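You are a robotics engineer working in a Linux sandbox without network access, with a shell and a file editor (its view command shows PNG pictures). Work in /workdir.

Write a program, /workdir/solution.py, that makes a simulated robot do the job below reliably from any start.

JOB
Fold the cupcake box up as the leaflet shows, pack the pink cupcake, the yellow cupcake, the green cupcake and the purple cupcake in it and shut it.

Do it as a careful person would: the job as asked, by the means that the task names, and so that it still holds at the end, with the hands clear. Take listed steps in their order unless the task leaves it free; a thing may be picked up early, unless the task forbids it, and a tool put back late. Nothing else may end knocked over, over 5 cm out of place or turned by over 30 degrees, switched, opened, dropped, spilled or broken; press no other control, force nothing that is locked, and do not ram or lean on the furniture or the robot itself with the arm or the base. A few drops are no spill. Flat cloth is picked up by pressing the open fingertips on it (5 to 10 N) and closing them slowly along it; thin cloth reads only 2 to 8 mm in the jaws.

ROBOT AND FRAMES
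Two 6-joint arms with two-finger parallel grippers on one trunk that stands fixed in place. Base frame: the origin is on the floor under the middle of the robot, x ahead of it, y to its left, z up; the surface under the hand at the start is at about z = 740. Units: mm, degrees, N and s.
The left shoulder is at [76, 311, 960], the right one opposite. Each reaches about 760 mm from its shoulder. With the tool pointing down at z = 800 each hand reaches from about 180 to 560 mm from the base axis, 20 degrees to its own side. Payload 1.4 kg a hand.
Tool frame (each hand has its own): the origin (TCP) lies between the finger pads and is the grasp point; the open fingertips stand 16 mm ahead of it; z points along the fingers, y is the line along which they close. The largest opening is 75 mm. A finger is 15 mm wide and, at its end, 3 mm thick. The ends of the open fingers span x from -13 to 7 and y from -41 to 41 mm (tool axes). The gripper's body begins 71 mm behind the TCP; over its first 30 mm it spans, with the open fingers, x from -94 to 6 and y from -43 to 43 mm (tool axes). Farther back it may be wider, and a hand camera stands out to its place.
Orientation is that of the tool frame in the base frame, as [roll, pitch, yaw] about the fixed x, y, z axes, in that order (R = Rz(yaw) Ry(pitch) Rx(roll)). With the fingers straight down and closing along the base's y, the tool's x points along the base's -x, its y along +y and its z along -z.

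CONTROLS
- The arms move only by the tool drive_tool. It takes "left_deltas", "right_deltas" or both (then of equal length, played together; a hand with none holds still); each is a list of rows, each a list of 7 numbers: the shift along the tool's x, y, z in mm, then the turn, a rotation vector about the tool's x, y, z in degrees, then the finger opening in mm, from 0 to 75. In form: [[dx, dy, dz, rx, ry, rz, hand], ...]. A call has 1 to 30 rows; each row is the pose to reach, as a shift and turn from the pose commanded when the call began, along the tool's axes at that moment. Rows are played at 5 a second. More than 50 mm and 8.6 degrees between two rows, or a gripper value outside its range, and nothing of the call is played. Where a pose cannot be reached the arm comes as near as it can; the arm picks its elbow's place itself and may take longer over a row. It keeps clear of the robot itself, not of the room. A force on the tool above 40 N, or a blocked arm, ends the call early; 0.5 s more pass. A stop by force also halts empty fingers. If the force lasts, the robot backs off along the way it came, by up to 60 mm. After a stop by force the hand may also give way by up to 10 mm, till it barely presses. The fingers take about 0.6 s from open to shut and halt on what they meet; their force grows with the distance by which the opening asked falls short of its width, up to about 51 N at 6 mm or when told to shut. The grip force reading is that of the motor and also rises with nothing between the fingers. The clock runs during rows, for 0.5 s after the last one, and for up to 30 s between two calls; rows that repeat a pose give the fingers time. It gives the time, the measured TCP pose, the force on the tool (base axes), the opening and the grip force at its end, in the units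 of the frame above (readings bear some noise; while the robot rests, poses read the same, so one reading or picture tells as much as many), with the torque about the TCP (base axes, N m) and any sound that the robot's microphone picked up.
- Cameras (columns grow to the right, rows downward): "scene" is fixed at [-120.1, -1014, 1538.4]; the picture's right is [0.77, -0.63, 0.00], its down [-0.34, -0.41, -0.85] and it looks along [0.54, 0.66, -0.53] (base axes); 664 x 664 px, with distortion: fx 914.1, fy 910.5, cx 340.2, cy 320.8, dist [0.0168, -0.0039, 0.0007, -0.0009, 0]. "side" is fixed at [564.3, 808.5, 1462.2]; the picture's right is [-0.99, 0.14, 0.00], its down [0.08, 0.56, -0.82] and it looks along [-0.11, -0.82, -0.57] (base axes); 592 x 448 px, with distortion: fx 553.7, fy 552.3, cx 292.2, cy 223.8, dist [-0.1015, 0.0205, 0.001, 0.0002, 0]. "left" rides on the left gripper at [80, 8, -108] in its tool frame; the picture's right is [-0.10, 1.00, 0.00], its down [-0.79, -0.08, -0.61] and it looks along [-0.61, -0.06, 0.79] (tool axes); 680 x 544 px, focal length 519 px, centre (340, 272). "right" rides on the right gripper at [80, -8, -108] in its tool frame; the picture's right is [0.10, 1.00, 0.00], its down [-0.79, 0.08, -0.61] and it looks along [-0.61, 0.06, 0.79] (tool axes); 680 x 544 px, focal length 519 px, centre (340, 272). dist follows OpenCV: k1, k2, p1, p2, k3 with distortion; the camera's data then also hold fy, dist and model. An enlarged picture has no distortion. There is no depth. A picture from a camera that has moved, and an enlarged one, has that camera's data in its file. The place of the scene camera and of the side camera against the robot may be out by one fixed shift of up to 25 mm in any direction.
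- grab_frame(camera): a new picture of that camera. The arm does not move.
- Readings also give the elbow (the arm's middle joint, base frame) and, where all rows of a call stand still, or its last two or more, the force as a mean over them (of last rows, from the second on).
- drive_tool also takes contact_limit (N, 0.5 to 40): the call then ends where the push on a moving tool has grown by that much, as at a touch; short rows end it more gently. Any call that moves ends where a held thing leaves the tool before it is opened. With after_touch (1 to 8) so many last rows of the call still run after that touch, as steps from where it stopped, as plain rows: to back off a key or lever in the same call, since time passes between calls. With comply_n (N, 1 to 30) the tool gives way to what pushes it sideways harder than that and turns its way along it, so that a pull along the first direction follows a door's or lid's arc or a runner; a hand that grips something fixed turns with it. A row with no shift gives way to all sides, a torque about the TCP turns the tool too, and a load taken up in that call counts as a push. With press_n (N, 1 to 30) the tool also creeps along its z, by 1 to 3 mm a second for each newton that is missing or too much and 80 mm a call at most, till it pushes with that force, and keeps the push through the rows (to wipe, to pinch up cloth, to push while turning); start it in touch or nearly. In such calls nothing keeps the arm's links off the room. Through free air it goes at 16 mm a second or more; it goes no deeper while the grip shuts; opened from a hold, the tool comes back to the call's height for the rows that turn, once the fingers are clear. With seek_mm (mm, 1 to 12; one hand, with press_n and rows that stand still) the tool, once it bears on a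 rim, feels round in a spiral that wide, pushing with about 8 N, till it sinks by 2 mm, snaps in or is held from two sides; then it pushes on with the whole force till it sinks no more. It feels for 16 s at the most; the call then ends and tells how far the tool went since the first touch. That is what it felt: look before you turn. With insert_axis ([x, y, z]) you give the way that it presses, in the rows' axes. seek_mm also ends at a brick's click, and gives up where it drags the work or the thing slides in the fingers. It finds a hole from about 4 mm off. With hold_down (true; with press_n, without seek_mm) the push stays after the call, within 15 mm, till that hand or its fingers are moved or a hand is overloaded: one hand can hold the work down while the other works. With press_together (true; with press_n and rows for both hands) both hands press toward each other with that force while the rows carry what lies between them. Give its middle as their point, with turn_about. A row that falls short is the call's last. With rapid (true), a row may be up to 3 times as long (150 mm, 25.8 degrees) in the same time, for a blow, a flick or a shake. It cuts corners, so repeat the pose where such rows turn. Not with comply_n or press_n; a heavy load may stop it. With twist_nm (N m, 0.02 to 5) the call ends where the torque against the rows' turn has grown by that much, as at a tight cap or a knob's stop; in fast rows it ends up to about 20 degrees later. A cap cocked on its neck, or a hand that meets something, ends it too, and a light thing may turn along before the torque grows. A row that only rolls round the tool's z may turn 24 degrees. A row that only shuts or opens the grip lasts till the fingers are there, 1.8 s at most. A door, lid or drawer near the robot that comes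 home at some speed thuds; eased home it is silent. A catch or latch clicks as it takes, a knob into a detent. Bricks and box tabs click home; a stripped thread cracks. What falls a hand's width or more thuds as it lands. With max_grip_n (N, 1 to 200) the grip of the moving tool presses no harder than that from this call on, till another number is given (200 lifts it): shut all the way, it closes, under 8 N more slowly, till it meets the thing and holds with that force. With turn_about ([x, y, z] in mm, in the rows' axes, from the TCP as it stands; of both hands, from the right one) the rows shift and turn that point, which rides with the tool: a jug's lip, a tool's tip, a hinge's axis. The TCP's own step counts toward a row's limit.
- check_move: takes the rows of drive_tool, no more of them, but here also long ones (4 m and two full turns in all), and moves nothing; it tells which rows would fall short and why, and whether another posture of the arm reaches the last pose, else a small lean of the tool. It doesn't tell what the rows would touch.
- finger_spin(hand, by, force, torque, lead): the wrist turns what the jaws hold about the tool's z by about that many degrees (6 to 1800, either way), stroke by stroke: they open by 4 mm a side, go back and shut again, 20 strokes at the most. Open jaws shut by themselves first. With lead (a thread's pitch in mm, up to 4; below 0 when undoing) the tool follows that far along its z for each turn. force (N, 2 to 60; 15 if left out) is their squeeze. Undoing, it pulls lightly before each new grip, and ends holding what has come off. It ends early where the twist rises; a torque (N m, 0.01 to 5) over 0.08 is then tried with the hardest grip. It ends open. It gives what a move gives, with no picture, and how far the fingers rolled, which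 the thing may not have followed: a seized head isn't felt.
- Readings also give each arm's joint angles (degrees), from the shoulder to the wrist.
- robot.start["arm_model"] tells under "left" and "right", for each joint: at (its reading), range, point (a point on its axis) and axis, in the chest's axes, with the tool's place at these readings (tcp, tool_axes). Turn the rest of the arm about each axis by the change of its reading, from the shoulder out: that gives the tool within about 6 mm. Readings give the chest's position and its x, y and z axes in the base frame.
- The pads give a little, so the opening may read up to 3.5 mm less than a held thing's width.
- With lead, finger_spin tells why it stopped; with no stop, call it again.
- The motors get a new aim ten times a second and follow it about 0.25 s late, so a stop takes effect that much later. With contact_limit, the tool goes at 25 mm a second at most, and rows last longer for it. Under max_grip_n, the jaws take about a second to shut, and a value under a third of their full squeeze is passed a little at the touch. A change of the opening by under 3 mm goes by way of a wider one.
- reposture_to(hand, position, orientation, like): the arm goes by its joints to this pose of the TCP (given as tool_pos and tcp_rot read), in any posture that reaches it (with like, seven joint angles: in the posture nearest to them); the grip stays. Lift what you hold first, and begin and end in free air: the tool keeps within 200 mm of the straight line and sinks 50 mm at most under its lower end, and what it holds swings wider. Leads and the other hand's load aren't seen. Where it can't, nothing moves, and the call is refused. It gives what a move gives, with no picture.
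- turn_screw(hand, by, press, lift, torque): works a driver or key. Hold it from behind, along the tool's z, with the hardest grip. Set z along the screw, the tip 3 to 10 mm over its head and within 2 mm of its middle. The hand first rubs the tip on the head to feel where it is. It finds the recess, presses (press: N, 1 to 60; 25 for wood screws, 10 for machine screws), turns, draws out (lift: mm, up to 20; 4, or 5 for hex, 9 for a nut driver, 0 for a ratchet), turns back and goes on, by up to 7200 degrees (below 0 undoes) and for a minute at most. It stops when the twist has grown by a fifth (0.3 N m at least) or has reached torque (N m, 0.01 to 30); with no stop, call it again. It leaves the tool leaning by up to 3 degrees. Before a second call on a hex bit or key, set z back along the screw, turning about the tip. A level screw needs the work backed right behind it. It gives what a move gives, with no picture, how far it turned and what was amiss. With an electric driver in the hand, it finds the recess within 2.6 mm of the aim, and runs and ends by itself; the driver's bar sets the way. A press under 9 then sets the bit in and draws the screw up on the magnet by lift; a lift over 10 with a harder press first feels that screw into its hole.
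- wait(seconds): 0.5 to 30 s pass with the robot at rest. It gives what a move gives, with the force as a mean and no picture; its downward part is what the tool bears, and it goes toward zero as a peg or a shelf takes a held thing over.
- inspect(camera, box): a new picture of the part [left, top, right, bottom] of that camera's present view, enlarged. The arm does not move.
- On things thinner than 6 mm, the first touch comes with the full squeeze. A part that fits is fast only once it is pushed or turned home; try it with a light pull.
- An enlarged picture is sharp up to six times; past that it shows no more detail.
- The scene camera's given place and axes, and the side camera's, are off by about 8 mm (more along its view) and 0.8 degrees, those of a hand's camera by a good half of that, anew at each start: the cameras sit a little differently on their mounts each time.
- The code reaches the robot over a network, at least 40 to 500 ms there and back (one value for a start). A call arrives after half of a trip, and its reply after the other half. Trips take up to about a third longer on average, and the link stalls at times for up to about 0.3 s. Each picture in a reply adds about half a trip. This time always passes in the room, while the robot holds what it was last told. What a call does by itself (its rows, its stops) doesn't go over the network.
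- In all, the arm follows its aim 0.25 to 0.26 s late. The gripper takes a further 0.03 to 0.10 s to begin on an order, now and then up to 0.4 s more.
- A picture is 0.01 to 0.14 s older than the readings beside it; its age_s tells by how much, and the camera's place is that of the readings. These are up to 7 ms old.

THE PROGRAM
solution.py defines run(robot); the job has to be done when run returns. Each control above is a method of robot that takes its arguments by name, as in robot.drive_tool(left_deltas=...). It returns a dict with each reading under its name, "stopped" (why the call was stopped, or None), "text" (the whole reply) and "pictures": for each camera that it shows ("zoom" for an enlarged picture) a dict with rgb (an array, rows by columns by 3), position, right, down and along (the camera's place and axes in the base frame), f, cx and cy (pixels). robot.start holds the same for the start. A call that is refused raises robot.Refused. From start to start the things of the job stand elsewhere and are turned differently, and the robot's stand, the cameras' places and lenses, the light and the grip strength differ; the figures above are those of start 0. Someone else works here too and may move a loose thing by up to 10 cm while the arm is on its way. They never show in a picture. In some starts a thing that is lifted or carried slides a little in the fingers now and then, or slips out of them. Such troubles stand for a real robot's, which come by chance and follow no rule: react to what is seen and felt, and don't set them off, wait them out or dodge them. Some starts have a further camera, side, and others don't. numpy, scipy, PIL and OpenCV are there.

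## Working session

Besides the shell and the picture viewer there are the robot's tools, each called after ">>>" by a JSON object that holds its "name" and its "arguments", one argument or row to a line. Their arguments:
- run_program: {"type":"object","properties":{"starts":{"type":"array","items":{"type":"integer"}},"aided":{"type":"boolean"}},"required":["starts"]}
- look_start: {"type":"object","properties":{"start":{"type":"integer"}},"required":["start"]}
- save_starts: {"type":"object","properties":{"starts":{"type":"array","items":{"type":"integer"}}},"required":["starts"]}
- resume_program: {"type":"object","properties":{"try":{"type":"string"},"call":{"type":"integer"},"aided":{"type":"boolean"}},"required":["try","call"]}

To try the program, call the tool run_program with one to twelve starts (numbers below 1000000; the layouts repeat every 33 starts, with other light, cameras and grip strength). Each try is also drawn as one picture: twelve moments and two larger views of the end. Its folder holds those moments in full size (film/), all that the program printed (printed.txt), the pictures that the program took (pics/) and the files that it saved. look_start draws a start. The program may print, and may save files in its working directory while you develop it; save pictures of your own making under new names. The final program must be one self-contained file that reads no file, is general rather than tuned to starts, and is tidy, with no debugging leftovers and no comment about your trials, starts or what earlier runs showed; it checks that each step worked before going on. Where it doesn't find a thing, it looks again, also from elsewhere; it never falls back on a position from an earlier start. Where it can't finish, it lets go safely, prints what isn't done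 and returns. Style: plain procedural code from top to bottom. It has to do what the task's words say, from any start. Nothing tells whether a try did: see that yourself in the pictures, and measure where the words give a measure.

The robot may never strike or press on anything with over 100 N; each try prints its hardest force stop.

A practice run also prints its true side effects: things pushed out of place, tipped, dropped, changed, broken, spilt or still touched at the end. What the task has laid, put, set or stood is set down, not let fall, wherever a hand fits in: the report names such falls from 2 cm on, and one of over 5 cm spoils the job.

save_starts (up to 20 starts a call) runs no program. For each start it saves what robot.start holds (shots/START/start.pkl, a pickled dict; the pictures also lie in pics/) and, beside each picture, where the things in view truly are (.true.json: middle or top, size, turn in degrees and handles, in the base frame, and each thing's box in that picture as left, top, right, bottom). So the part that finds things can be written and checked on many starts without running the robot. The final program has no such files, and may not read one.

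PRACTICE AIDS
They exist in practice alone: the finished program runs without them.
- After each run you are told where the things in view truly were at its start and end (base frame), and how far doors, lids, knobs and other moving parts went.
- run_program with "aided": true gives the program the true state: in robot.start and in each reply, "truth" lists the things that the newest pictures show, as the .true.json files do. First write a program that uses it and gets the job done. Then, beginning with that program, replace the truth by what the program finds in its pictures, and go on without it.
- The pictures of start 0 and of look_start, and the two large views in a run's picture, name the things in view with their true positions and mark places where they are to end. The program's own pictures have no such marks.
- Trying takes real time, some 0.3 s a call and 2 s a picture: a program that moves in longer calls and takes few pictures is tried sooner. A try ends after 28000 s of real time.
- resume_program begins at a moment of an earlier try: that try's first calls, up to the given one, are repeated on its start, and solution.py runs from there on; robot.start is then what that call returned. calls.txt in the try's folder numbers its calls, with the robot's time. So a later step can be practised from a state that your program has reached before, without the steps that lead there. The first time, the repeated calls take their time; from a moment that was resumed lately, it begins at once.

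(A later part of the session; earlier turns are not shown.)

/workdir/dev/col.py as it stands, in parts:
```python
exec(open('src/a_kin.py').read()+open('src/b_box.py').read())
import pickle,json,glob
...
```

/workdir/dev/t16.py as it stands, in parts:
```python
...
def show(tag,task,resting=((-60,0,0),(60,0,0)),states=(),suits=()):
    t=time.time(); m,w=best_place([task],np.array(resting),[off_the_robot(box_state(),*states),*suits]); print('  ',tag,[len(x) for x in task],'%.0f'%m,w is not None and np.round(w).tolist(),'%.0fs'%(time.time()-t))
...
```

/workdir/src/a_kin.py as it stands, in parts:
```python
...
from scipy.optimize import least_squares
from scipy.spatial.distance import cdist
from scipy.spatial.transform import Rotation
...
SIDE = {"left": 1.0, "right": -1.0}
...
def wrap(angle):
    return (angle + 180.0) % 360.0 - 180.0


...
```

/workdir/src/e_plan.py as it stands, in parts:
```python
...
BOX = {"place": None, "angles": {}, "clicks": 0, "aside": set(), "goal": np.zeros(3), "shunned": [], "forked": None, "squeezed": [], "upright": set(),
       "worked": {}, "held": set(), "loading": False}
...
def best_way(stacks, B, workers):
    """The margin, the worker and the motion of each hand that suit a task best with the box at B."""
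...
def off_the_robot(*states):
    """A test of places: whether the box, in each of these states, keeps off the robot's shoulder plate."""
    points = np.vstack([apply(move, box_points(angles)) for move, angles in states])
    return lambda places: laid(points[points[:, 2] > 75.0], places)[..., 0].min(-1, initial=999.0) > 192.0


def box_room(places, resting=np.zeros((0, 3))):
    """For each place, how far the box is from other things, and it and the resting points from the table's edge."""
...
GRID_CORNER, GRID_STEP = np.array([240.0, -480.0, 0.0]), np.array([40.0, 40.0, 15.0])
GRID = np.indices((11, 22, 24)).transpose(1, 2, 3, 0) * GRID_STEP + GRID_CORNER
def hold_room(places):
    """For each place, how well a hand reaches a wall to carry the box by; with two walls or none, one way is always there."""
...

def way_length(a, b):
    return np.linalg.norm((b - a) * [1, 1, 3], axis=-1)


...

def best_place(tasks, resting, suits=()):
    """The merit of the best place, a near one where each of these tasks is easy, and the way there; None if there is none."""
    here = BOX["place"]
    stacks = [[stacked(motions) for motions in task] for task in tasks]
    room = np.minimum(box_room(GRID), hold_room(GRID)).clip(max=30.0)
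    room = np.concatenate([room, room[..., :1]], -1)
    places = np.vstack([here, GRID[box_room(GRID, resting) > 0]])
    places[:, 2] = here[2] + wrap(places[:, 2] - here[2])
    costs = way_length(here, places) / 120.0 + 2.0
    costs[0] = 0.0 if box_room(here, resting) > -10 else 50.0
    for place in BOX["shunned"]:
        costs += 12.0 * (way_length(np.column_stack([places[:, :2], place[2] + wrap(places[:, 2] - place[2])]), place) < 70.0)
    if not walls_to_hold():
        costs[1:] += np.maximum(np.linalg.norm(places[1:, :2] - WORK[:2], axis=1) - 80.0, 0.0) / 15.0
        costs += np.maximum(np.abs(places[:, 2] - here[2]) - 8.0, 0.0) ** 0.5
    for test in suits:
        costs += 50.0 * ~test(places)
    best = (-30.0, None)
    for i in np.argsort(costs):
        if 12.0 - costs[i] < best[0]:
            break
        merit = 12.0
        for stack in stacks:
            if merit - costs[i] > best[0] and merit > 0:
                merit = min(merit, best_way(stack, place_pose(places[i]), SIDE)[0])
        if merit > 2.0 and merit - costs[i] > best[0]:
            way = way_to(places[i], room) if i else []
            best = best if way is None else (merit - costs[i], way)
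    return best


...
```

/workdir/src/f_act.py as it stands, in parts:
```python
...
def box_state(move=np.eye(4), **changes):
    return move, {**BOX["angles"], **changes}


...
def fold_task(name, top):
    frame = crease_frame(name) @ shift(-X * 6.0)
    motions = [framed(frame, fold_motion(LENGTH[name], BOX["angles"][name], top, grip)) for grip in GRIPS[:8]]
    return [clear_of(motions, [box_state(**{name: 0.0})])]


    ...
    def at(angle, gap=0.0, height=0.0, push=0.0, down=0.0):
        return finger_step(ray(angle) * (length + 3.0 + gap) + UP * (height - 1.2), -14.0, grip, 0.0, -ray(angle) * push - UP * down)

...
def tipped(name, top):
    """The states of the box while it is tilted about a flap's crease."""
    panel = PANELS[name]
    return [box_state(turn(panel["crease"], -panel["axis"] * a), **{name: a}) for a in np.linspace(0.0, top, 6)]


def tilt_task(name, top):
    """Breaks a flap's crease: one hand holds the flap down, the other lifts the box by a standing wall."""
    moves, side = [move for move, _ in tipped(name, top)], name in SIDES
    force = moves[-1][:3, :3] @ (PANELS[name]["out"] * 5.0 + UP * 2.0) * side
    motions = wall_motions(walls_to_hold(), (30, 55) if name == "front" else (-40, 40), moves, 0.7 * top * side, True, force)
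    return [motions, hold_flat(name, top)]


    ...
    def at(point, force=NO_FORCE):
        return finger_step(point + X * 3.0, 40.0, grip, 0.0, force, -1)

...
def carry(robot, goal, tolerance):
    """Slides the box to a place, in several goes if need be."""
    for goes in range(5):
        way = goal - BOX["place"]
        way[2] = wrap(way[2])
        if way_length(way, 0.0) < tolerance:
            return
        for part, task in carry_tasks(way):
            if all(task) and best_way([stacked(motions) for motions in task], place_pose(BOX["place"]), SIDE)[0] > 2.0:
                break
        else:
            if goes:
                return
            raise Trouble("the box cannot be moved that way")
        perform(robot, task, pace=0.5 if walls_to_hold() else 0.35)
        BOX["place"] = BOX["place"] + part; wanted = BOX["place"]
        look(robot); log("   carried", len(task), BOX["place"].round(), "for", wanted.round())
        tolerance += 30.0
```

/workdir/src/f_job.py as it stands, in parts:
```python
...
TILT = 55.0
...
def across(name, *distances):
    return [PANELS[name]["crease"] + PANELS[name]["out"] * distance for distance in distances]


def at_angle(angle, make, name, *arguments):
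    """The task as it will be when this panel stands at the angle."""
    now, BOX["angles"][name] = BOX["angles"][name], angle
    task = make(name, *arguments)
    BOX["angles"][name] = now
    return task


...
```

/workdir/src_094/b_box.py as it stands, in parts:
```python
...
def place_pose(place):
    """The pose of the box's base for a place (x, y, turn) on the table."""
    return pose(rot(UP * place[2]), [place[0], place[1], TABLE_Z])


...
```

View /tmp/m.png

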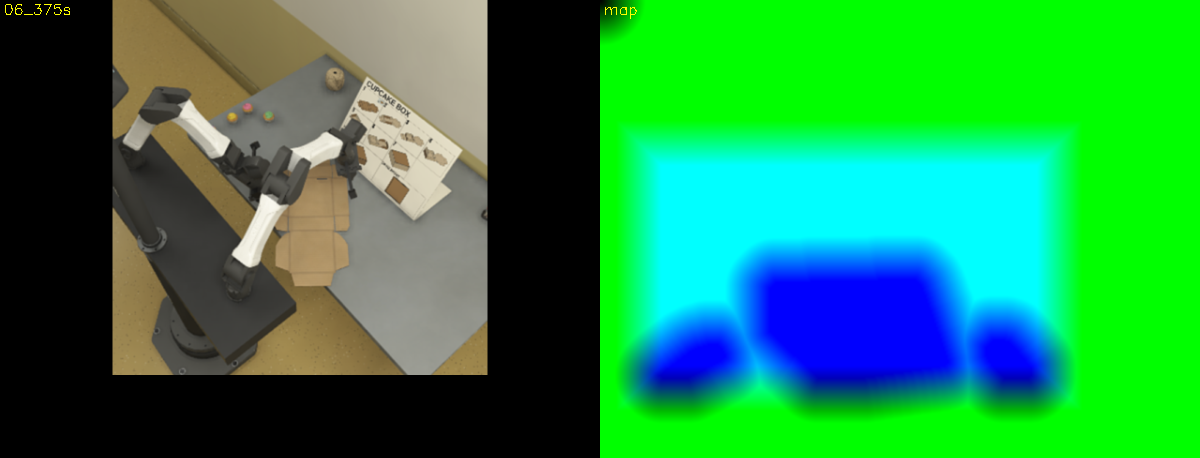

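```bash
cd /workdir; python3 - <<'E'
def sub(p,a,b,n=1):
    s=open(p).read(); assert s.count(a)>=1,(p,a); open(p,'w').write(s.replace(a,b) if n==0 else s.replace(a,b,n))
s=open('src/e_plan.py').read()
a=s.index('def way_length'); b=s.index('def best_place')
s=s[:a]+'''def way_between(a, b):
    way = b - a
    way[..., 2] = wrap(way[..., 2])
    return way


def way_length(a, b):
    return np.linalg.norm(way_between(a, b) * [1, 1, 3], axis=-1)


def leg_lengths(room, starts, end):
    """The length of the straight way from each start to the end; endless where the box has no room on it, or less than at first."""
    cells = (starts[:, None] + way_between(starts, end)[:, None] * np.linspace(0.0, 1.0, 13)[:, None] - GRID_CORNER) / GRID_STEP
    cells[..., 2] %= room.shape[2] - 1
    rooms = ndimage.map_coordinates(room, np.moveaxis(cells, -1, 0), order=1, mode="nearest")
    return np.where(rooms.min(1) >= np.minimum(rooms[:, 0] - 2.0, 0.0), way_length(starts, end) + 150.0, np.inf)


def open_ways():
    """The room for the box at each place of the grid, and corners with the shortest way there: its length and the corner before."""
    room = np.minimum(box_room(GRID), hold_room(GRID)).clip(max=30.0)
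    corners = np.vstack([BOX["place"], GRID[room > 2.0][::1 + (room > 2.0).sum() // 450]])
    room = np.concatenate([room, room[..., :1]], -1)
    legs = np.column_stack([leg_lengths(room, corners, corner) for corner in corners])
    return (room, corners, *dijkstra(legs, indices=0, return_predecessors=True))


def way_to(goal, room, corners, lengths, before):
    """The length of the shortest way on which the box can slide to the goal, and the places where it turns off or ends."""
    lengths = lengths + leg_lengths(room, corners, goal)
    way, i = [goal], lengths.argmin()
    while i > 0:
        way, i = [corners[i], *way], before[i]
    return lengths.min(), way


'''+s[b:]
open('src/e_plan.py','w').write(s)
sub('src/e_plan.py','''    room = np.minimum(box_room(GRID), hold_room(GRID)).clip(max=30.0)
    room = np.concatenate([room, room[..., :1]], -1)
    places = np.vstack([here, GRID[box_room(GRID, resting) > 0]])
    places[:, 2] = here[2] + wrap(places[:, 2] - here[2])
''','''    places = np.vstack([here, GRID[box_room(GRID, resting) > 0]])
''')
sub('src/e_plan.py','''(way_length(np.column_stack([places[:, :2], place[2] + wrap(places[:, 2] - place[2])]), place) < 70.0)''','''(way_length(places, place) < 70.0)''')
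sub('src/e_plan.py','np.abs(places[:, 2] - here[2]) - 8.0','np.abs(way_between(here, places)[:, 2]) - 8.0')
sub('src/e_plan.py','''    best = (-30.0, None)
    for i in np.argsort(costs):
        if 12.0 - costs[i] < best[0]:
            break
        merit = 12.0
        for stack in stacks:
            if merit - costs[i] > best[0] and merit > 0:
                merit = min(merit, best_way(stack, place_pose(places[i]), SIDE)[0])
        if merit > 2.0 and merit - costs[i] > best[0]:
            way = way_to(places[i], room) if i else []
            best = best if way is None else (merit - costs[i], way)
    return best
''','''    best, ways = (-30.0, None), open_ways()
    for i in np.argsort(costs):
        if 12.0 - costs[i] < best[0]:
            break
        length, way = way_to(places[i], *ways) if i else (150.0, [])
        cost, merit = costs[i] + (length - 150.0 - way_length(here, places[i])) / 200.0, 12.0
        for stack in stacks:
            if merit - cost > best[0] and merit > 2.0:
                merit = min(merit, best_way(stack, place_pose(places[i]), SIDE)[0])
        if merit > 2.0 and merit - cost > best[0]:
            best = (merit - cost, way)
    return best
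''')
sub('src/a_kin.py','from scipy.spatial.distance','from scipy.sparse.csgraph import dijkstra\nfrom scipy.spatial.distance')
sub('src/f_act.py','''        way = goal - BOX["place"]
        way[2] = wrap(way[2])
        if way_length(way, 0.0) < tolerance:''','''        way = way_between(BOX["place"], goal)
        if way_length(BOX["place"], goal) < tolerance:''')
E
grep -n "way_length" src/*.py | grep -v "^src/e_plan" | cut -c1-170
cat > dev/t20.py <<'E'
exec(open('/workdir/dev/t16.py').read().split("if __name__")[0])
for n in (12,13,14,16):
    at('094_start15',n); print(n,BOX['place'].round(),{k:round(v) for k,v in BOX['angles'].items() if 'side' in k})
    t=time.time(); w=open_ways(); print('  ways',len(w[1]),np.isfinite(w[2]).mean(),'%.1fs'%(time.time()-t))
    name='left side'; task=tilt_task(name,TILT); then=[at_angle(18.0,fold_task,name,104.)]
    for tasks in ([*then,task],[task]):
        t=time.time(); m,w=best_place(tasks,np.array(across(name,0,30)),[off_the_robot(box_state(),*tipped(name,TILT))]); print('  ',m,w is not None and np.round(w).tolist(),'%.0fs'%(time.time()-t))
at('094_start15',12); BOX['place']=np.array([360.,-100,210]); BOX['angles']['left side']=25.
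show('fold',fold_task('left side',104.),across('left side',-10,10))
E
python3 dev/t20.py
```

```text
src/f_act.py:506:        if way_length(BOX["place"], goal) < tolerance:
src/f_job.py:71:        if way_length(find_blank(fixed)[0], find_blank(again)[0]) < 25.0 and min(map(len, sightings.values())) >= 3:
src/f_k_look.py:136:    first = places[(score - 0.25 * np.tanh(way_length(places, place) / 200.0)).argmax()]
src/f_k_look.py:138:    for best in (first, place)[:1 + (way_length(first, place) > 30.0)]:
src/f_k_look.py:276:        quality, place, angles, unsure = best_fit(views); log("   fit q%.2f" % quality, unsure, "moved %.0f" % way_length(place, BOX["place"])) if uns
src/f_k_look.py:277:        strayed = way_length(place, BOX["place"]) > 60.0
12 [ 482. -133. -219.] {'right side': 57, 'left side': 2}
  ways 333 1.0 0.6s
   -0.9888702108658123 [[480.0, -400.0, 135.0], [480.0, -400.0, 60.0], [440.0, -160.0, 45.0], [480.0, -80.0, 45.0]] 2s
   7.778103726922038 [[400.0, -120.0, 225.0]] 3s
13 [ 483. -480. -241.] {'right side': 57, 'left side': 1}
  ways 333 1.0 0.7s
   0.6894883150649473 [[480.0, -400.0, 60.0], [440.0, -160.0, 45.0], [480.0, -80.0, 45.0]] 2s
   5.945058393172132 [[400.0, -120.0, 225.0]] 3s
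14 [ 488. -292. -315.] {'right side': 57, 'left side': 1}
  ways 333 1.0 0.6s
   3.7672649136402816 [[440.0, -160.0, 45.0], [480.0, -80.0, 45.0]] 2s
   5.544861200009105 [[440.0, -120.0, 45.0]] 2s
16 [ 489. -201. -315.] {'right side': 53, 'left side': 1}
  ways 333 1.0 0.6s
   4.467565018109726 [[440.0, -120.0, 45.0], [480.0, -80.0, 45.0]] 2s
   6.24926217921884 [[440.0, -120.0, 45.0]] 2s
   fold [8] 9 [[360.0, -40.0, 225.0]] 1s
```

```bash
cd /workdir && ls && wc -l src/*.py && cat mk.sh && cat dev/h.py && cat dev/e22.py && df -h . | tail -1
```

```text
__pycache__
dev
dry.sh
geo.py
mk.sh
mont.py
pics
runs
shots
sl.sh
solution.py
src
src_094
ss.sh
start0
summ.py
topv.py
   144 src/a_kin.py
    52 src/b_box.py
   257 src/c_arm.py
   256 src/d_see.py
    89 src/d_tab.py
   190 src/e_plan.py
   518 src/f_act.py
   170 src/f_cake.py
   338 src/f_job.py
   292 src/f_k_look.py
  2306 total
#!/bin/bash
cd /workdir; cat src/[a-f]*.py dev/h.py "$@" > solution.py; python -m py_compile solution.py

# ================= dev harness
import pickle, json, os, time as _time, traceback
np.set_printoptions(precision=1, suppress=True, linewidth=220)
LOG=open('log.txt','w')
def log(*a): print(*a,file=LOG,flush=True)
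TH={}; D={'calls':0,'n':0,'real':{}}; PICS=[]
def _upd(r):
    for t in r.get('truth',[]) or []: TH[t['name'].replace('cupcake box ','')]=t
NAMES={'front wall':'front','wall top':'rim','inner wall':'inner','back wall':'back','lid':'lid','lid flap':'flap','right lid wing':'right wing','left lid wing':'left wing'}
SHORT={'front':'F','rim':'T','inner':'I','back':'B','lid':'L','flap':'P'}
def short(k): return SHORT.get(k) or ''.join(w[0] for w in k.split())
def true_angles(): return {NAMES.get(k,k):t['now'] for k,t in TH.items() if 'now' in t}
def true_place(): b=TH['cupcake box']; return np.array([*b['centre'][:2],b['yaw']])
def tstr():
    if 'cupcake box' not in TH: return ''
    b=TH['cupcake box']; a=true_angles(); old=D.get('old',{}); s=''
    key=(*b['centre'],b['yaw'],b['tilt'])
    if key!=old.get('box'): s+='box(%d,%d,%d,%d t%d) '%key
    for k,v in a.items():
        if abs(v-old.get(k,0))>1.5: s+='%s=%.0f '%(short(k),v); old[k]=v
    for c in FROSTING:
        t=TH.get(c+' cupcake')
        if t and (np.abs(np.subtract(t['centre'],old.get(c,0))).max()>3 or abs(t['tilt']-old.get(c+'t',0))>8): old[c]=t['centre']; old[c+'t']=t['tilt']; s+='%s(%d,%d,%d t%d) '%(c[:2],*t['centre'],t['tilt'])
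    old['box']=key; D['old']=old
    return s
class Proxy:
    def __init__(s,r): s.r=r; s.start=r.start; s.Refused=r.Refused; _upd(r.start)
    def __getattr__(s,n):
        f=getattr(s.r,n)
        def g(**k):
            t0=_time.time(); r=f(**k); D['calls']+=1; _upd(r); D['t']=r.get('time',D.get('t',0)); e=D['real'].setdefault(n,[0,0]); e[0]+=1; e[1]+=_time.time()-t0
            if n in('grab_frame','inspect'):
                p=r['pictures'][k['camera'] if n=='grab_frame' else 'zoom']
                PICS.append((k['camera'],{**p,'rgb':cv2.imencode('.jpg',np.ascontiguousarray(p['rgb'][...,::-1]),[1,96])[1]},{h:{a:b for a,b in ARM[h]['reading'].items() if a not in('pictures','truth','text','arm_model')} for h in ARM}))
            if n in('drive_tool','wait'):
                odd=[l for l in r['text'].split('\n') if not l.startswith(('left_','right_','time','chest','stops so far')) and 'joints allow' not in l]
                if odd: log('   ODD',str(odd)[:200])
            return r
        return g
def nowB(): return BOX.get('W',np.eye(4)) @ place_pose(true_place())
def say(tag,*hands):
    out=[tag,'t%.0f'%D.get('t',0)]; Bi=inverse(nowB()) if 'cupcake box' in TH else np.eye(4)
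    for h in hands:
        r=ARM[h]['reading']; out+=[h[0],apply(Bi,tip_of(tool_pose(h))).round(),'e',(Bi[:3,:3]@(tip_of(tool_pose(h))-tip_of(ARM[h]['step'][0]))).round(),'F',(-Bi[:3,:3]@r[h+'_wrist_force']).round(),'w%.0f'%r[h+'_opening']]
    log(*out,tstr())
GLOBALS=('ARM','CAMERAS','CAST','FIXED','BOX','MAP','CAKES','TH','D')
def slim():
    D.pop('fit',None)
    for a in ARM.values(): a['reading']={k:v for k,v in a['reading'].items() if k not in('pictures','truth')}
def mark(name):
    slim(); pickle.dump({g:globals()[g] for g in GLOBALS},open('ck_%s.pkl'%name,'wb')); log('MARK',name,'call',D['calls'],'t%.0f'%D['t'],{k:(v[0],int(v[1])) for k,v in D['real'].items()},'cpu %.0f'%_time.process_time(),'rss %d'%(__import__('resource').getrusage(0).ru_maxrss//1000))
def restore(run,name):
    for g,v in pickle.load(open('/workdir/runs/%s/ck_%s.pkl'%(run,name),'rb')).items(): globals()[g].update(v)
def dump(tag,**extra):
    slim(); D['n']+=1
    pickle.dump({'pics':list(PICS),'ARM':{h:{**a,'fingers':None if a['fingers'] is None else np.packbits(a['fingers'])} for h,a in ARM.items()},'CAST':CAST,'FIXED':FIXED,'BOX':BOX,'CAKES':CAKES,'TH':TH,'D':D,**extra},open('%s%03d.pkl'%(tag,D['n']),'wb')); PICS.clear()
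def truth_look(robot):
    if PICS: dump('other')
    box_views(robot); dump('look',before=D.get('before'))
    if TH['cupcake box']['centre'][2]<700 or D['t']-D.get('t0',0)>D.get('limit',1300): raise RuntimeError('cut off')
    take_truth(); say('look n%d c%d'%(D['n'],D['calls']))
real_look=look
def dev_look(robot):
    if PICS: dump('other')
    pre={'place':BOX['place'].copy(),'angles':dict(BOX['angles']),'worked':dict(BOX['worked'])}
    try: real_look(robot)
    finally: dump('look',pre=pre)
    err=''
    if 'cupcake box' in TH:
        B=nowB(); e=BOX['place']-[B[0,3],B[1,3],bearing(B[:3,0])]; e[2]=wrap(e[2]); ta=true_angles()
        err='E%s '%e.round()*bool(np.abs(e*[1,1,3]).max()>5)+''.join('%s~%.0f(%.0f) '%(short(k),BOX['angles'][k],ta[k]) for k in CREASES if k in ta and k not in BOX['held'] and abs(BOX['angles'][k]-ta[k])>3.5)
        if TH['cupcake box']['centre'][2]<700: raise RuntimeError('cut off')
    if D['t']-D.get('t0',0)>D.get('limit',1700): raise RuntimeError('cut off')
    say('look n%d c%d %s'%(D['n'],D['calls'],err))
def take_truth():
    B=nowB(); BOX['place']=np.array([B[0,3],B[1,3],bearing(B[:3,0])]); BOX['angles'].update(true_angles()); D['before']=(BOX['place'].copy(),dict(BOX['angles']))
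def at_look(robot,run,n):
    restore(run,'0'); d=pickle.load(open('/workdir/runs/%s/look%03d.pkl'%(run,n),'rb'))
    for a in d['ARM'].values():
        if a['fingers'] is not None: a['fingers']=np.unpackbits(a['fingers']).reshape(544,680)>0
    for g in GLOBALS: globals()[g].update(d.get(g,{}))
    CAKES.clear(); CAKES.update(d['CAKES'])
    BOX['worked']={}; [a.setdefault('adrift',False) for a in ARM.values()]; D['t0']=D['t']; robot=Proxy(robot); _upd(robot.start); return robot
def zoom(robot,name,point,r=45,cams=('scene','side')):
    for c in cams:
        v=grab(robot,c) if c in ARM else enlarge(robot,c,point+r*np.vstack([np.eye(3),-np.eye(3)]))
        if v is not None: cv2.imwrite('z_%s_%s.jpg'%(name,c),np.clip(v['rgb'][...,::-1],0,255))
def go(robot,first=0,last=99,run=None,name=None):
    robot=Proxy(robot)
    if run: restore(run,name or str(first-1)); _upd(robot.start)
    else: start_arms(robot)
    try:
        for i,(what,f) in list(enumerate(STAGES))[first:last+1]:
            D['t0']=D.get('t',0); f(robot)
            if i==0:
                dump('survey')
                if TH:
                    BOX['W']=place_pose(BOX['place'])@inverse(place_pose(true_place())); log('place',BOX['place'],'true',true_place(),{c[:2]:(CAKES[c]-apply(BOX['W'],TH[c+' cupcake']['centre']))[:2].round().tolist() for c in CAKES if c+' cupcake' in TH})
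                for h in SIDE: log(h,ARM[h]['offsets'],ARM[h]['base'][:3,3])
            mark(str(i))
    except Trouble as e: log('FAILED',what,e); say('end','left','right'); mark('end')
    except Exception: log(traceback.format_exc())
look=dev_look
def run(robot):
    robot=at_look(robot,'089_start16',42)
    hand,(above,near,take,work,leave,*alone),help=prepare(roll_task()); helper=OTHER[hand]
    make_way(robot,helper); make_way(robot,hand)
    travel(robot,helper,help[0][0]); drive(robot,helper,help[0][1:],0.6); drive(robot,helper,help[1],0.2)
    travel(robot,hand,above[0]); drive(robot,hand,above[1:],0.6)
    lift=shift(UP*feel_table(robot,hand,near[0])); near,work=moved(lift,near),moved(lift,work)
    drive(robot,hand,near,.18); drive(robot,hand,work,0.3); say('work',hand)
    drive(robot,helper,help[4],0.3); make_way(robot,helper); say('free',hand)
    drive(robot,hand,alone[0],0.25,rest=4,slips=3); say('down',hand)
    drive(robot,hand,[blend(alone[0][-1],alone[1][1],0.6)],0.25,rest=4); say('part',hand)
    doubt_all(); let_go(robot); say('go',hand); look(robot)
    try: persist(robot,4,lambda: BOX.get("latched"),roll_front)
    except Trouble as e: log(e)
/dev/vda        252G   46G   36G  57% /
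```

```bash
cd /workdir && cat src/a_kin.py src/b_box.py src/c_arm.py
```

```text
import math
import re

import cv2
import numpy as np
from scipy import ndimage
from scipy.optimize import least_squares
from scipy.sparse.csgraph import dijkstra
from scipy.spatial.distance import cdist
from scipy.spatial.transform import Rotation

TABLE_Z = 740.0
X, Y, UP = np.eye(3)
SIDE = {"left": 1.0, "right": -1.0}
OTHER = {"left": "right", "right": "left"}


# ---------------------------------------------------------------- poses

def unit(v):
    v = np.asarray(v, float)
    return v / np.linalg.norm(v)


def rot(vector):
    """Rotation matrix of a rotation vector given in degrees."""
    return cv2.Rodrigues(np.radians(np.asarray(vector, float)))[0]


def rot_vector(R):
    return np.degrees(Rotation.from_matrix(R).as_rotvec())


def pose(R, p):
    T = np.zeros(np.shape(R)[:-2] + (4, 4))
    T[..., :3, :3], T[..., :3, 3], T[..., 3, 3] = R, p, 1.0
    return T


def shift(d):
    return pose(np.eye(3), d)


def turn(point, vector):
    """The turn by a rotation vector about an axis through the point."""
    R = rot(vector)
    return pose(R, np.asarray(point, float) - R @ np.asarray(point, float))


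def inverse(T):
    return pose(T[:3, :3].T, -T[:3, :3].T @ T[:3, 3])


def apply(T, points):
    return np.asarray(points, float) @ T[:3, :3].T + T[:3, 3]


def between(A, B, t):
    return pose(A[:3, :3] @ rot(t * rot_vector(A[:3, :3].T @ B[:3, :3])), A[:3, 3] * (1 - t) + B[:3, 3] * t)


def wrap(angle):
    return (angle + 180.0) % 360.0 - 180.0


def sin(angle):
    return math.sin(math.radians(angle))


def cos(angle):
    return math.cos(math.radians(angle))


def heading(angle):
    return X * cos(angle) + Y * sin(angle)


def bearing(v):
    return math.degrees(math.atan2(v[1], v[0]))


def tool(tip, along, camera):
    """The tool pose with the fingertips at tip, pointing along, and the camera on the given side."""
    z = unit(along)
    x = unit(np.asarray(camera, float) - z * (z @ camera))
    return pose(np.stack([x, np.cross(z, x), z], 1), np.asarray(tip, float) - 16.0 * z)


def tip_of(T):
    return T[..., :3, 3] + 16.0 * T[..., :3, 2]


# ---------------------------------------------------------------- the arms' geometry

LOW = np.array([-148.0, -88.0, 2.0, -88.0, 2.0, -118.0])
HIGH = np.array([173.0, 118.0, 175.0, 88.0, 178.0, 118.0])


def shoulder(hand):
    return np.array([60.0, 300.0 * SIDE[hand], 960.0])


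def joint_angles(hand, T):
    """Joint angles (elbow up) for a tool pose or an array of them; the elbow is straight where out of reach."""
    s = SIDE[hand]
    x, z = T[..., :3, 0], T[..., :3, 2]
    w = T[..., :3, 3] - 166.2 * z - 44.2 * x - shoulder(hand)
    azimuth = np.arctan2(w[..., 1], w[..., 0])
    radial = np.stack([np.cos(azimuth), np.sin(azimuth), 0 * azimuth], -1)
    pitch = np.arctan2((z * radial).sum(-1), z[..., 2]) % (2 * np.pi)
    r = np.hypot(w[..., 0], w[..., 1]) - 20.0 - 74.0 * np.sin(pitch)
    h = w[..., 2] - 74.0 * np.cos(pitch)
    elbow = np.arccos(np.clip((r * r + h * h - 264.0 ** 2 - 252.2 ** 2) / (2 * 264.0 * 252.2), -1, 1))
    lean = np.arctan2(r, h) - np.arctan2(252.2 * np.sin(elbow), 264.0 + 252.2 * np.cos(elbow))
    elbow = elbow + np.radians(13.75)
    swing = np.arcsin(np.clip((z * np.cross(UP, radial)).sum(-1), -1, 1))
    x0 = np.cos(pitch)[..., None] * radial - np.sin(pitch)[..., None] * UP
    roll = np.arctan2((x * np.cross(z, x0)).sum(-1), (x * x0).sum(-1))
    return np.degrees(np.stack([-s * azimuth, lean, elbow, pitch - lean - elbow, s * swing + np.pi / 2, -s * roll], -1))


def chain(hand, q):
    """The tool pose for joint angles (or an array of them), with a point on each joint's axis and the axes."""
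    s = SIDE[hand]
    q = np.moveaxis(np.radians(q), -1, 0)[..., None]
    radial = X * np.cos(q[0]) - s * Y * np.sin(q[0])
    lateral = Y * np.cos(q[0]) + s * X * np.sin(q[0])

    def leaning(angle):
        return radial * np.sin(angle) + UP * np.cos(angle)

    pitch, swing, roll = q[1] + q[2] + q[3], s * (q[4] - np.pi / 2), -s * q[5]
    root = shoulder(hand) + 20.0 * radial
    elbow = root + 264.0 * leaning(q[1])
    wrist = elbow + 252.2 * leaning(q[1] + q[2] - np.radians(13.75))
    swivel = wrist + 74.0 * leaning(pitch)
    x0 = leaning(pitch + np.pi / 2)
    y0 = lateral * np.cos(swing) - leaning(pitch) * np.sin(swing)
    z = leaning(pitch) * np.cos(swing) + lateral * np.sin(swing)
    x = x0 * np.cos(roll) + y0 * np.sin(roll)
    y = y0 * np.cos(roll) - x0 * np.sin(roll)
    return (pose(np.stack([x, y, z], -1), swivel + 166.2 * z + 44.2 * x),
            np.stack([root - 20.0 * radial, root, elbow, wrist, swivel, swivel], -2),
            np.stack([0 * z - s * UP, lateral, lateral, lateral, -s * x0, -s * z], -2))


# ---------------------------------------------------------------- the box

CARD = 3.0


def box_panels():
    """Each panel's parent, a point of its crease, the way out from the crease and its outline, as it lies flat."""
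    def symmetric(half):
        return half + [(-x, y) for x, y in half[::-1]]

    panels = {
        "base": (None, (0, 0), X, symmetric([(76.5, -81.5), (76.5, 81.5)])),
        "front": ("base", (0, -81.5), -Y, symmetric([(74.1, -134.7), (74.1, -81.5)])),
        "rim": ("front", (0, -134.7), -Y, symmetric([(74.1, -141.4), (74.1, -134.7)])),
        "inner": ("rim", (0, -141.4), -Y, symmetric([(24, -193.7), (26, -196.7), (58, -196.7), (60, -193.7),
                                                     (71.2, -193.7), (74.1, -141.4)])),
        "back": ("base", (0, 81.5), Y, symmetric([(74.1, 81.5), (74.1, 134.8)])),
        "lid": ("back", (0, 134.8), Y, symmetric([(72, 134.8), (72, 288)])),
        "flap": ("lid", (0, 288), Y, symmetric([(67.8, 288), (55.9, 333.5)]))}
    ear = [(80, 78), (128.1, 78), (128.1, 119), (118.3, 138.7), (80, 138.7)]
    wing = [(72, 140.8), (82, 143.2), (91, 149.4), (99.6, 159.2), (108.2, 172), (117.5, 190), (117.5, 264), (72, 282)]
    for name, s in (("right", 1), ("left", -1)):
        def mirrored(outline, t=1):
            return [(s * x, t * y) for x, y in outline][::s * t]

        panels[name + " side"] = ("base", (s * 76.5, 0), s * X, mirrored([(76.5, -78), (130, -78), (130, 78), (76.5, 78)]))
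        panels[name + " front ear"] = (name + " side", (s * 104, -78), -Y, mirrored(ear, -1))
        panels[name + " back ear"] = (name + " side", (s * 104, 78), Y, mirrored(ear))
        panels[name + " wing"] = ("lid", (s * 72, 227), s * X, mirrored(wing))
    return {name: {"parent": parent, "crease": np.array([*point, CARD / 2]), "out": out, "axis": np.cross(out, UP),
                   "outline": np.array([(x, y, CARD / 2) for x, y in outline])}
            for name, (parent, point, out, outline) in panels.items()}


PANELS = box_panels()
CREASES = [name for name in PANELS if name != "base"]
SIDES, WINGS, EARS = ([name for name in CREASES if name.endswith(kind)] for kind in ("side", "wing", "ear"))


def place_pose(place):
    """The pose of the box's base for a place (x, y, turn) on the table."""
    return pose(rot(UP * place[2]), [place[0], place[1], TABLE_Z])


def folded(name, angles):
    """The pose that takes a panel from lying flat to where these crease angles put it."""
    panel = PANELS[name]
    if panel["parent"] is None:
        return np.eye(4)
    return folded(panel["parent"], angles) @ turn(panel["crease"], panel["axis"] * angles.get(name, 0.0))


# ---------------------------------------------------------------- moving the arms

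STIFFNESS = np.array([80.0, 80.0, 80.0, 10.0, 10.0, 10.0])  # N m per radian
OPEN = 75.0
NO_FORCE = np.zeros(3)
ROLLS = np.array([rot(UP * angle) for angle in range(-120, 121, 20)])
ARM = {}
CAMERAS = {}  # the first picture of each camera


class Trouble(Exception):
    """A step did not go as it should."""


def step(T, opening, force=NO_FORCE, finger=0.0):
    """A tool pose and opening, with the force to exert at the tips' middle or (finger +-1) at one tip."""
    return T, float(opening), np.asarray(force, float), float(finger)


def moved(B, steps):
    return [step(B @ T, opening, B[:3, :3] @ force, finger) for T, opening, force, finger in steps]


def read_pose(reading, hand):
    R = Rotation.from_euler("xyz", reading[hand + "_tcp_rot"], degrees=True).as_matrix()
    return pose(R, reading[hand + "_tool_pos"])


def camera_pose(picture):
    return pose(np.stack([picture["right"], picture["down"], picture["along"]], 1), picture["position"])


def start_arms(robot):
    CAMERAS.update(robot.start["pictures"])
    for hand in SIDE:
        T = read_pose(robot.start, hand)
        mount = inverse(T) @ camera_pose(CAMERAS[hand])
        ARM[hand] = {"aim": T, "step": step(T, OPEN), "reading": robot.start, "offsets": np.zeros(6),
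                     "base": np.eye(4), "given mount": mount, "mount": mount, "fingers": None, "watches": None, "adrift": False}


def joints_at(hand, T):
    return joint_angles(hand, inverse(ARM[hand]["base"]) @ T)


def corrected(hand, T):
    """The true pose for a pose as it is read."""
    return ARM[hand]["base"] @ chain(hand, joint_angles(hand, T) + ARM[hand]["offsets"])[0]


# Balls (tool x, y, z) that cover the camera and the gripper, and the radii of these and of the arm's balls.
HULL = np.array([[88.0, 0.0, -118.0], [-44.0, 0.0, -115.0], [-80.0, 55.0, -80.0], [-80.0, -55.0, -80.0],
                 [-5.0, 35.0, -80.0], [-5.0, -35.0, -80.0], [-12.0, 0.0, -40.0]])
RADII = np.array([28.0, 42.0, 20.0, 20.0, 16.0, 16.0, 22.0, 58.0, 42.0, 48.0, 36.0, 42.0, 58.0, 42.0])


def arm_balls(hand, q):
    """The middles of the balls that cover an arm, from the hand to the shoulder."""
    T, points, axes = chain(hand, q)
    root, elbow, wrist, swivel = (points[..., i, :] for i in range(1, 5))
    knee = elbow * 0.75 + wrist * 0.25 + np.cross(wrist - elbow, axes[..., 2, :]) * 0.18
    links = [swivel + 38.0 * SIDE[hand] * axes[..., 4, :], swivel, wrist * 1.05 - elbow * 0.05, (wrist + knee) / 2,
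             knee, elbow, elbow * 0.6 + root * 0.4]
    hull = HULL @ np.swapaxes(T[..., :3, :3], -1, -2) + T[..., None, :3, 3]
    return np.concatenate([hull, np.stack(links, -2)], -2)


def joint_margin(hand, q):
    """How far joint angles are from their limits (degrees), and the arm from the robot's shoulder plate (in 2 mm)."""
    balls = arm_balls(hand, q)[..., :10, :]
    plate = np.hypot(np.maximum(balls[..., 0] - 165.0, 0.0), np.maximum(balls[..., 2] - 920.0, 0.0)) - RADII[:10]
    return np.minimum(np.minimum(q - LOW, HIGH - q).min(-1), np.minimum(q[..., 2] - 26.0, plate.min(-1)) / 2)


def reach_margin(hand, T):
    q = joints_at(hand, T)
    return np.minimum(joint_margin(hand, q), (arm_balls(hand, q)[..., 2] - RADII - TABLE_Z).min(-1))


def arms_gap(left, right):
    """The least distance between the arms for each pair of motions, given by the balls at each of their steps."""
    distances = cdist(left.reshape(-1, 3), right.reshape(-1, 3)).reshape(left.shape[:-1] + right.shape[:-1])
    return (distances.min(1).min(3) - RADII[:, None, None] - RADII).min((1, 3))


def tool_pose(hand):
    return corrected(hand, read_pose(ARM[hand]["reading"], hand))


def jaw_gap(hand):
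    return ARM[hand]["reading"][hand + "_opening"]


def give(hand, target):
    """How far each joint gives way under the force of a step (or of arrays of steps)."""
    T, opening, force, finger = target
    T, points, axes = chain(hand, joints_at(hand, T))
    contact = tip_of(T) + T[..., :3, 1] * np.asarray(finger * opening / 2)[..., None]
    return np.degrees((np.cross(axes, contact[..., None, :] - points) * force[..., None, :]).sum(-1) / 1000.0 / STIFFNESS)


def aim_for(hand, target):
    """The pose to command: the joints are springs, so a force is asked for by aiming beyond the contact."""
    return chain(hand, joints_at(hand, target[0]) + give(hand, target) - ARM[hand]["offsets"])[0]


def blend(a, b, t):
    return step(between(a[0], b[0], t), *(u * (1 - t) + v * t for u, v in zip(a[1:], b[1:])))


def stay_clear(robot, hand, others):
    """Swings a hand that only watches further out, if it is in the way of these poses of the other."""
    if ARM[hand]["watches"] is not None:
        balls = arm_balls(hand, joint_angles(hand, ARM[hand]["aim"]))
        if arms_gap(balls[None, None], arm_balls(OTHER[hand], joint_angles(OTHER[hand], others))[None]).min() < 50.0:
            spot = np.array([140.0, 540.0 * SIDE[hand], 1000.0])
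            travel(robot, hand, step(tool(spot, -UP, shoulder(hand) - spot), OPEN))
            ARM[hand]["watches"] = spot


def rows_for(plans, pace):
    """The aim and the step of each hand, row by row; pace 1 is as fast as rows may go."""
    rows = [{hand: (ARM[hand]["aim"], ARM[hand]["step"]) for hand in plans}]
    for targets in zip(*plans.values()):
        last = rows[-1]
        moves = [inverse(last[hand][0]) @ aim_for(hand, target) for hand, target in zip(plans, targets)]
        size = max(max(np.linalg.norm(D[:3, 3]) / 42.0, np.linalg.norm(rot_vector(D[:3, :3])) / 7.2) for D in moves)
        count = math.ceil(max(size, 0.01) / pace)
        for i in range(count):
            steps = {hand: blend(last[hand][1], target, (i + 1) / count) for hand, target in zip(plans, targets)}
            rows.append({hand: (aim_for(hand, steps[hand]), steps[hand]) for hand in plans})
    return rows


def play(robot, rows, options):
    """Plays rows in one call. Returns why it was cut short, or None."""
    for hand in rows[0]:
        deltas = [(inverse(ARM[hand]["aim"]) @ row[hand][0], row[hand][1][1]) for row in rows]
        options = {**options, hand + "_deltas": [[*D[:3, 3].tolist(), *rot_vector(D[:3, :3]).tolist(), opening] for D, opening in deltas]}
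        ARM[hand]["aim"], ARM[hand]["step"] = rows[-1][hand]
        ARM[hand]["watches"] = None
    try:
        reading = robot.drive_tool(**options)
    except robot.Refused as refusal:
        reading = {**robot.wait(seconds=0.5), "stopped": str(refusal)}
    for arm in ARM.values():
        arm["reading"] = reading
    BOX["clicks"] += reading["text"].count("click")
    return reading["stopped"] or ("it fell short" if "would meet" in reading["text"] or "out of reach" in reading["text"] else None)


def drive_together(robot, plans, pace=1.0, rest=0, slips=0, **options):
    """Takes each hand through its steps, with rest rows at the end.

    Card that is only pushed may slip off a finger, which stops the call: the hands go on after so many such stops."""
    rows = rows_for(plans, pace)
    rows += [rows[-1]] * rest
    for hand in plans:
        stay_clear(robot, OTHER[hand], np.array([row[hand][0] for row in rows]))
    for first in range(1, len(rows), 24):
        why = play(robot, rows[first:first + 24], options)
        if why:
            busy = {hand: arm["step"] for hand, arm in ARM.items() if arm["watches"] is None}
            for hand, arm in ARM.items():
                arm["aim"], arm["step"], arm["adrift"] = read_pose(arm["reading"], hand), step(tool_pose(hand), arm["step"][1]), True
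            slip = re.search(r"row (\d+).*left the tool", why)
            if not (slip and slips):
                raise Trouble("an arm was held up: " + why)
            rows = rows[first + int(slip[1]) - 1:]; say("slip", *busy)
            plans = {hand: [row[hand][1] if hand in row else busy[hand] for row in rows] for hand in busy}
            return drive_together(robot, plans, pace, 0, slips - 1, **options)


def drive(robot, hand, steps, pace=1.0, rest=0, **options):
    drive_together(robot, {hand: steps}, pace, rest, **options)


def arrive(robot, hand):
    """Waits till a hand has come to rest; an arm that stretches far is slow to get there."""
    for _ in range(5):
        before = tip_of(tool_pose(hand))
        drive(robot, hand, [ARM[hand]["step"]], rest=1)
        if np.linalg.norm(tip_of(tool_pose(hand)) - before) < 2.0:
            return


def raised(hand, T, height):
    """The pose with its tips at least this high, turned as far as the joints' limits demand."""
    for _ in range(3):
        T = shift(UP * max(0.0, TABLE_Z + height - tip_of(T)[2])) @ T
        T = ARM[hand]["base"] @ chain(hand, np.clip(joints_at(hand, T), LOW + [6, 6, 26, 6, 6, 6], HIGH - 6.0))[0]
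    return T


def route(hand, start, end, height):
    """Poses from start up to a height, across by the joints, and to above end."""
    a, b = (joints_at(hand, raised(hand, T, height)) for T in (start, end))
    count = max(1, math.ceil(np.abs(b - a).max() / 20.0))
    return [raised(hand, ARM[hand]["base"] @ chain(hand, a + (b - a) * i / count)[0], height) for i in range(count + 1)]


def travel(robot, hand, target):
    T, opening = ARM[hand]["step"][:2]
    poses = route(hand, T, target[0], max(120.0, box_points(BOX["angles"])[:, 2].max() + 45.0))
    drive(robot, hand, [step(poses[0], opening)] + [step(P, target[1]) for P in poses[1:]] + [target])


def aimed(hand, eye, target):
    """Tool poses whose camera stands at the eye and sees the target just above the gap between the fingers."""
    along = unit(target - eye)
    right = unit(np.cross(X + UP, along))
    return pose(np.stack([right, np.cross(along, right), along], 1) @ ROLLS @ rot(-X * 14.0), eye) @ inverse(ARM[hand]["mount"])


def parked(hand, target, shunned=()):
    """A high pose on the hand's own side that looks at the target and hides little around it from the fixed cameras.

    Its camera keeps away from the shunned places."""
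    poses = np.vstack([aimed(hand, np.array([x, y * SIDE[hand], z]), target)
                       for x in (210.0, 280.0, 350.0, 420.0, 490.0) for y in (320.0, 400.0, 480.0, 560.0) for z in (1060.0, 1120.0, 1180.0)])
    poses = poses[np.argsort(-reach_margin(hand, poses))[:200]]
    balls, tips = arm_balls(hand, joints_at(hand, poses)), tip_of(poses)
    merit = 40.0 * np.minimum(reach_margin(hand, poses), 6.0) + 0.5 * tips[:, 2] + 3.5 * np.minimum(tips[:, 2], TABLE_Z + 270.0)
    merit += 1.5 * np.minimum(tips[:, 1] * SIDE[hand], 340.0)
    around = target + [[x, y, 0.0] for x in (-140.0, -50.0, 50.0, 140.0) for y in (-140.0, -50.0, 50.0, 140.0)]
    for camera in CAMERAS.keys() - ARM.keys():
        sights = np.array([unit(CAMERAS[camera]["position"] - point) for point in around])
        gaps = np.linalg.norm(np.cross(balls[:, :, None] - around, sights), axis=-1) - RADII[:, None]
        merit += 5.0 * gaps.min(1).clip(-10.0, 40.0).mean(-1)
    for eye in shunned:
        merit += 2.0 * np.linalg.norm((poses @ ARM[hand]["mount"])[:, :3, 3] - eye, axis=1).clip(max=200.0)
    return raised(hand, poses[merit.argmax()], 0.0)


def anchor(robot, hand):
    """After a stop the commanded pose is known only roughly: commands it anew, with the hand in free air."""
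    arm, T = ARM[hand], ARM[hand]["aim"]
    try:
        reading = robot.reposture_to(hand=hand, position=T[:3, 3].tolist(), like=list(arm["reading"][hand + "_joint angles"]),
                                     orientation=Rotation.from_matrix(T[:3, :3]).as_euler("xyz", degrees=True).tolist())
    except robot.Refused as refusal:
        print("The %s arm keeps its pose:" % hand, refusal)
    else:
        arm["reading"], arm["adrift"] = reading, False; say("anchor", hand)


def park(robot, hand, target=None, shunned=()):
    """Takes a hand out of the way, where it looks at the target, or else at the box."""
    if target is None:
        target = apply(place_pose(BOX["place"]), box_points(BOX["angles"]).mean(0))
    if shunned or ARM[hand]["watches"] is None or np.linalg.norm(ARM[hand]["watches"] - target) > 70.0:
        travel(robot, hand, step(parked(hand, target, shunned), OPEN))
        ARM[hand]["watches"] = target
    if ARM[hand]["adrift"]:
        anchor(robot, hand)
```

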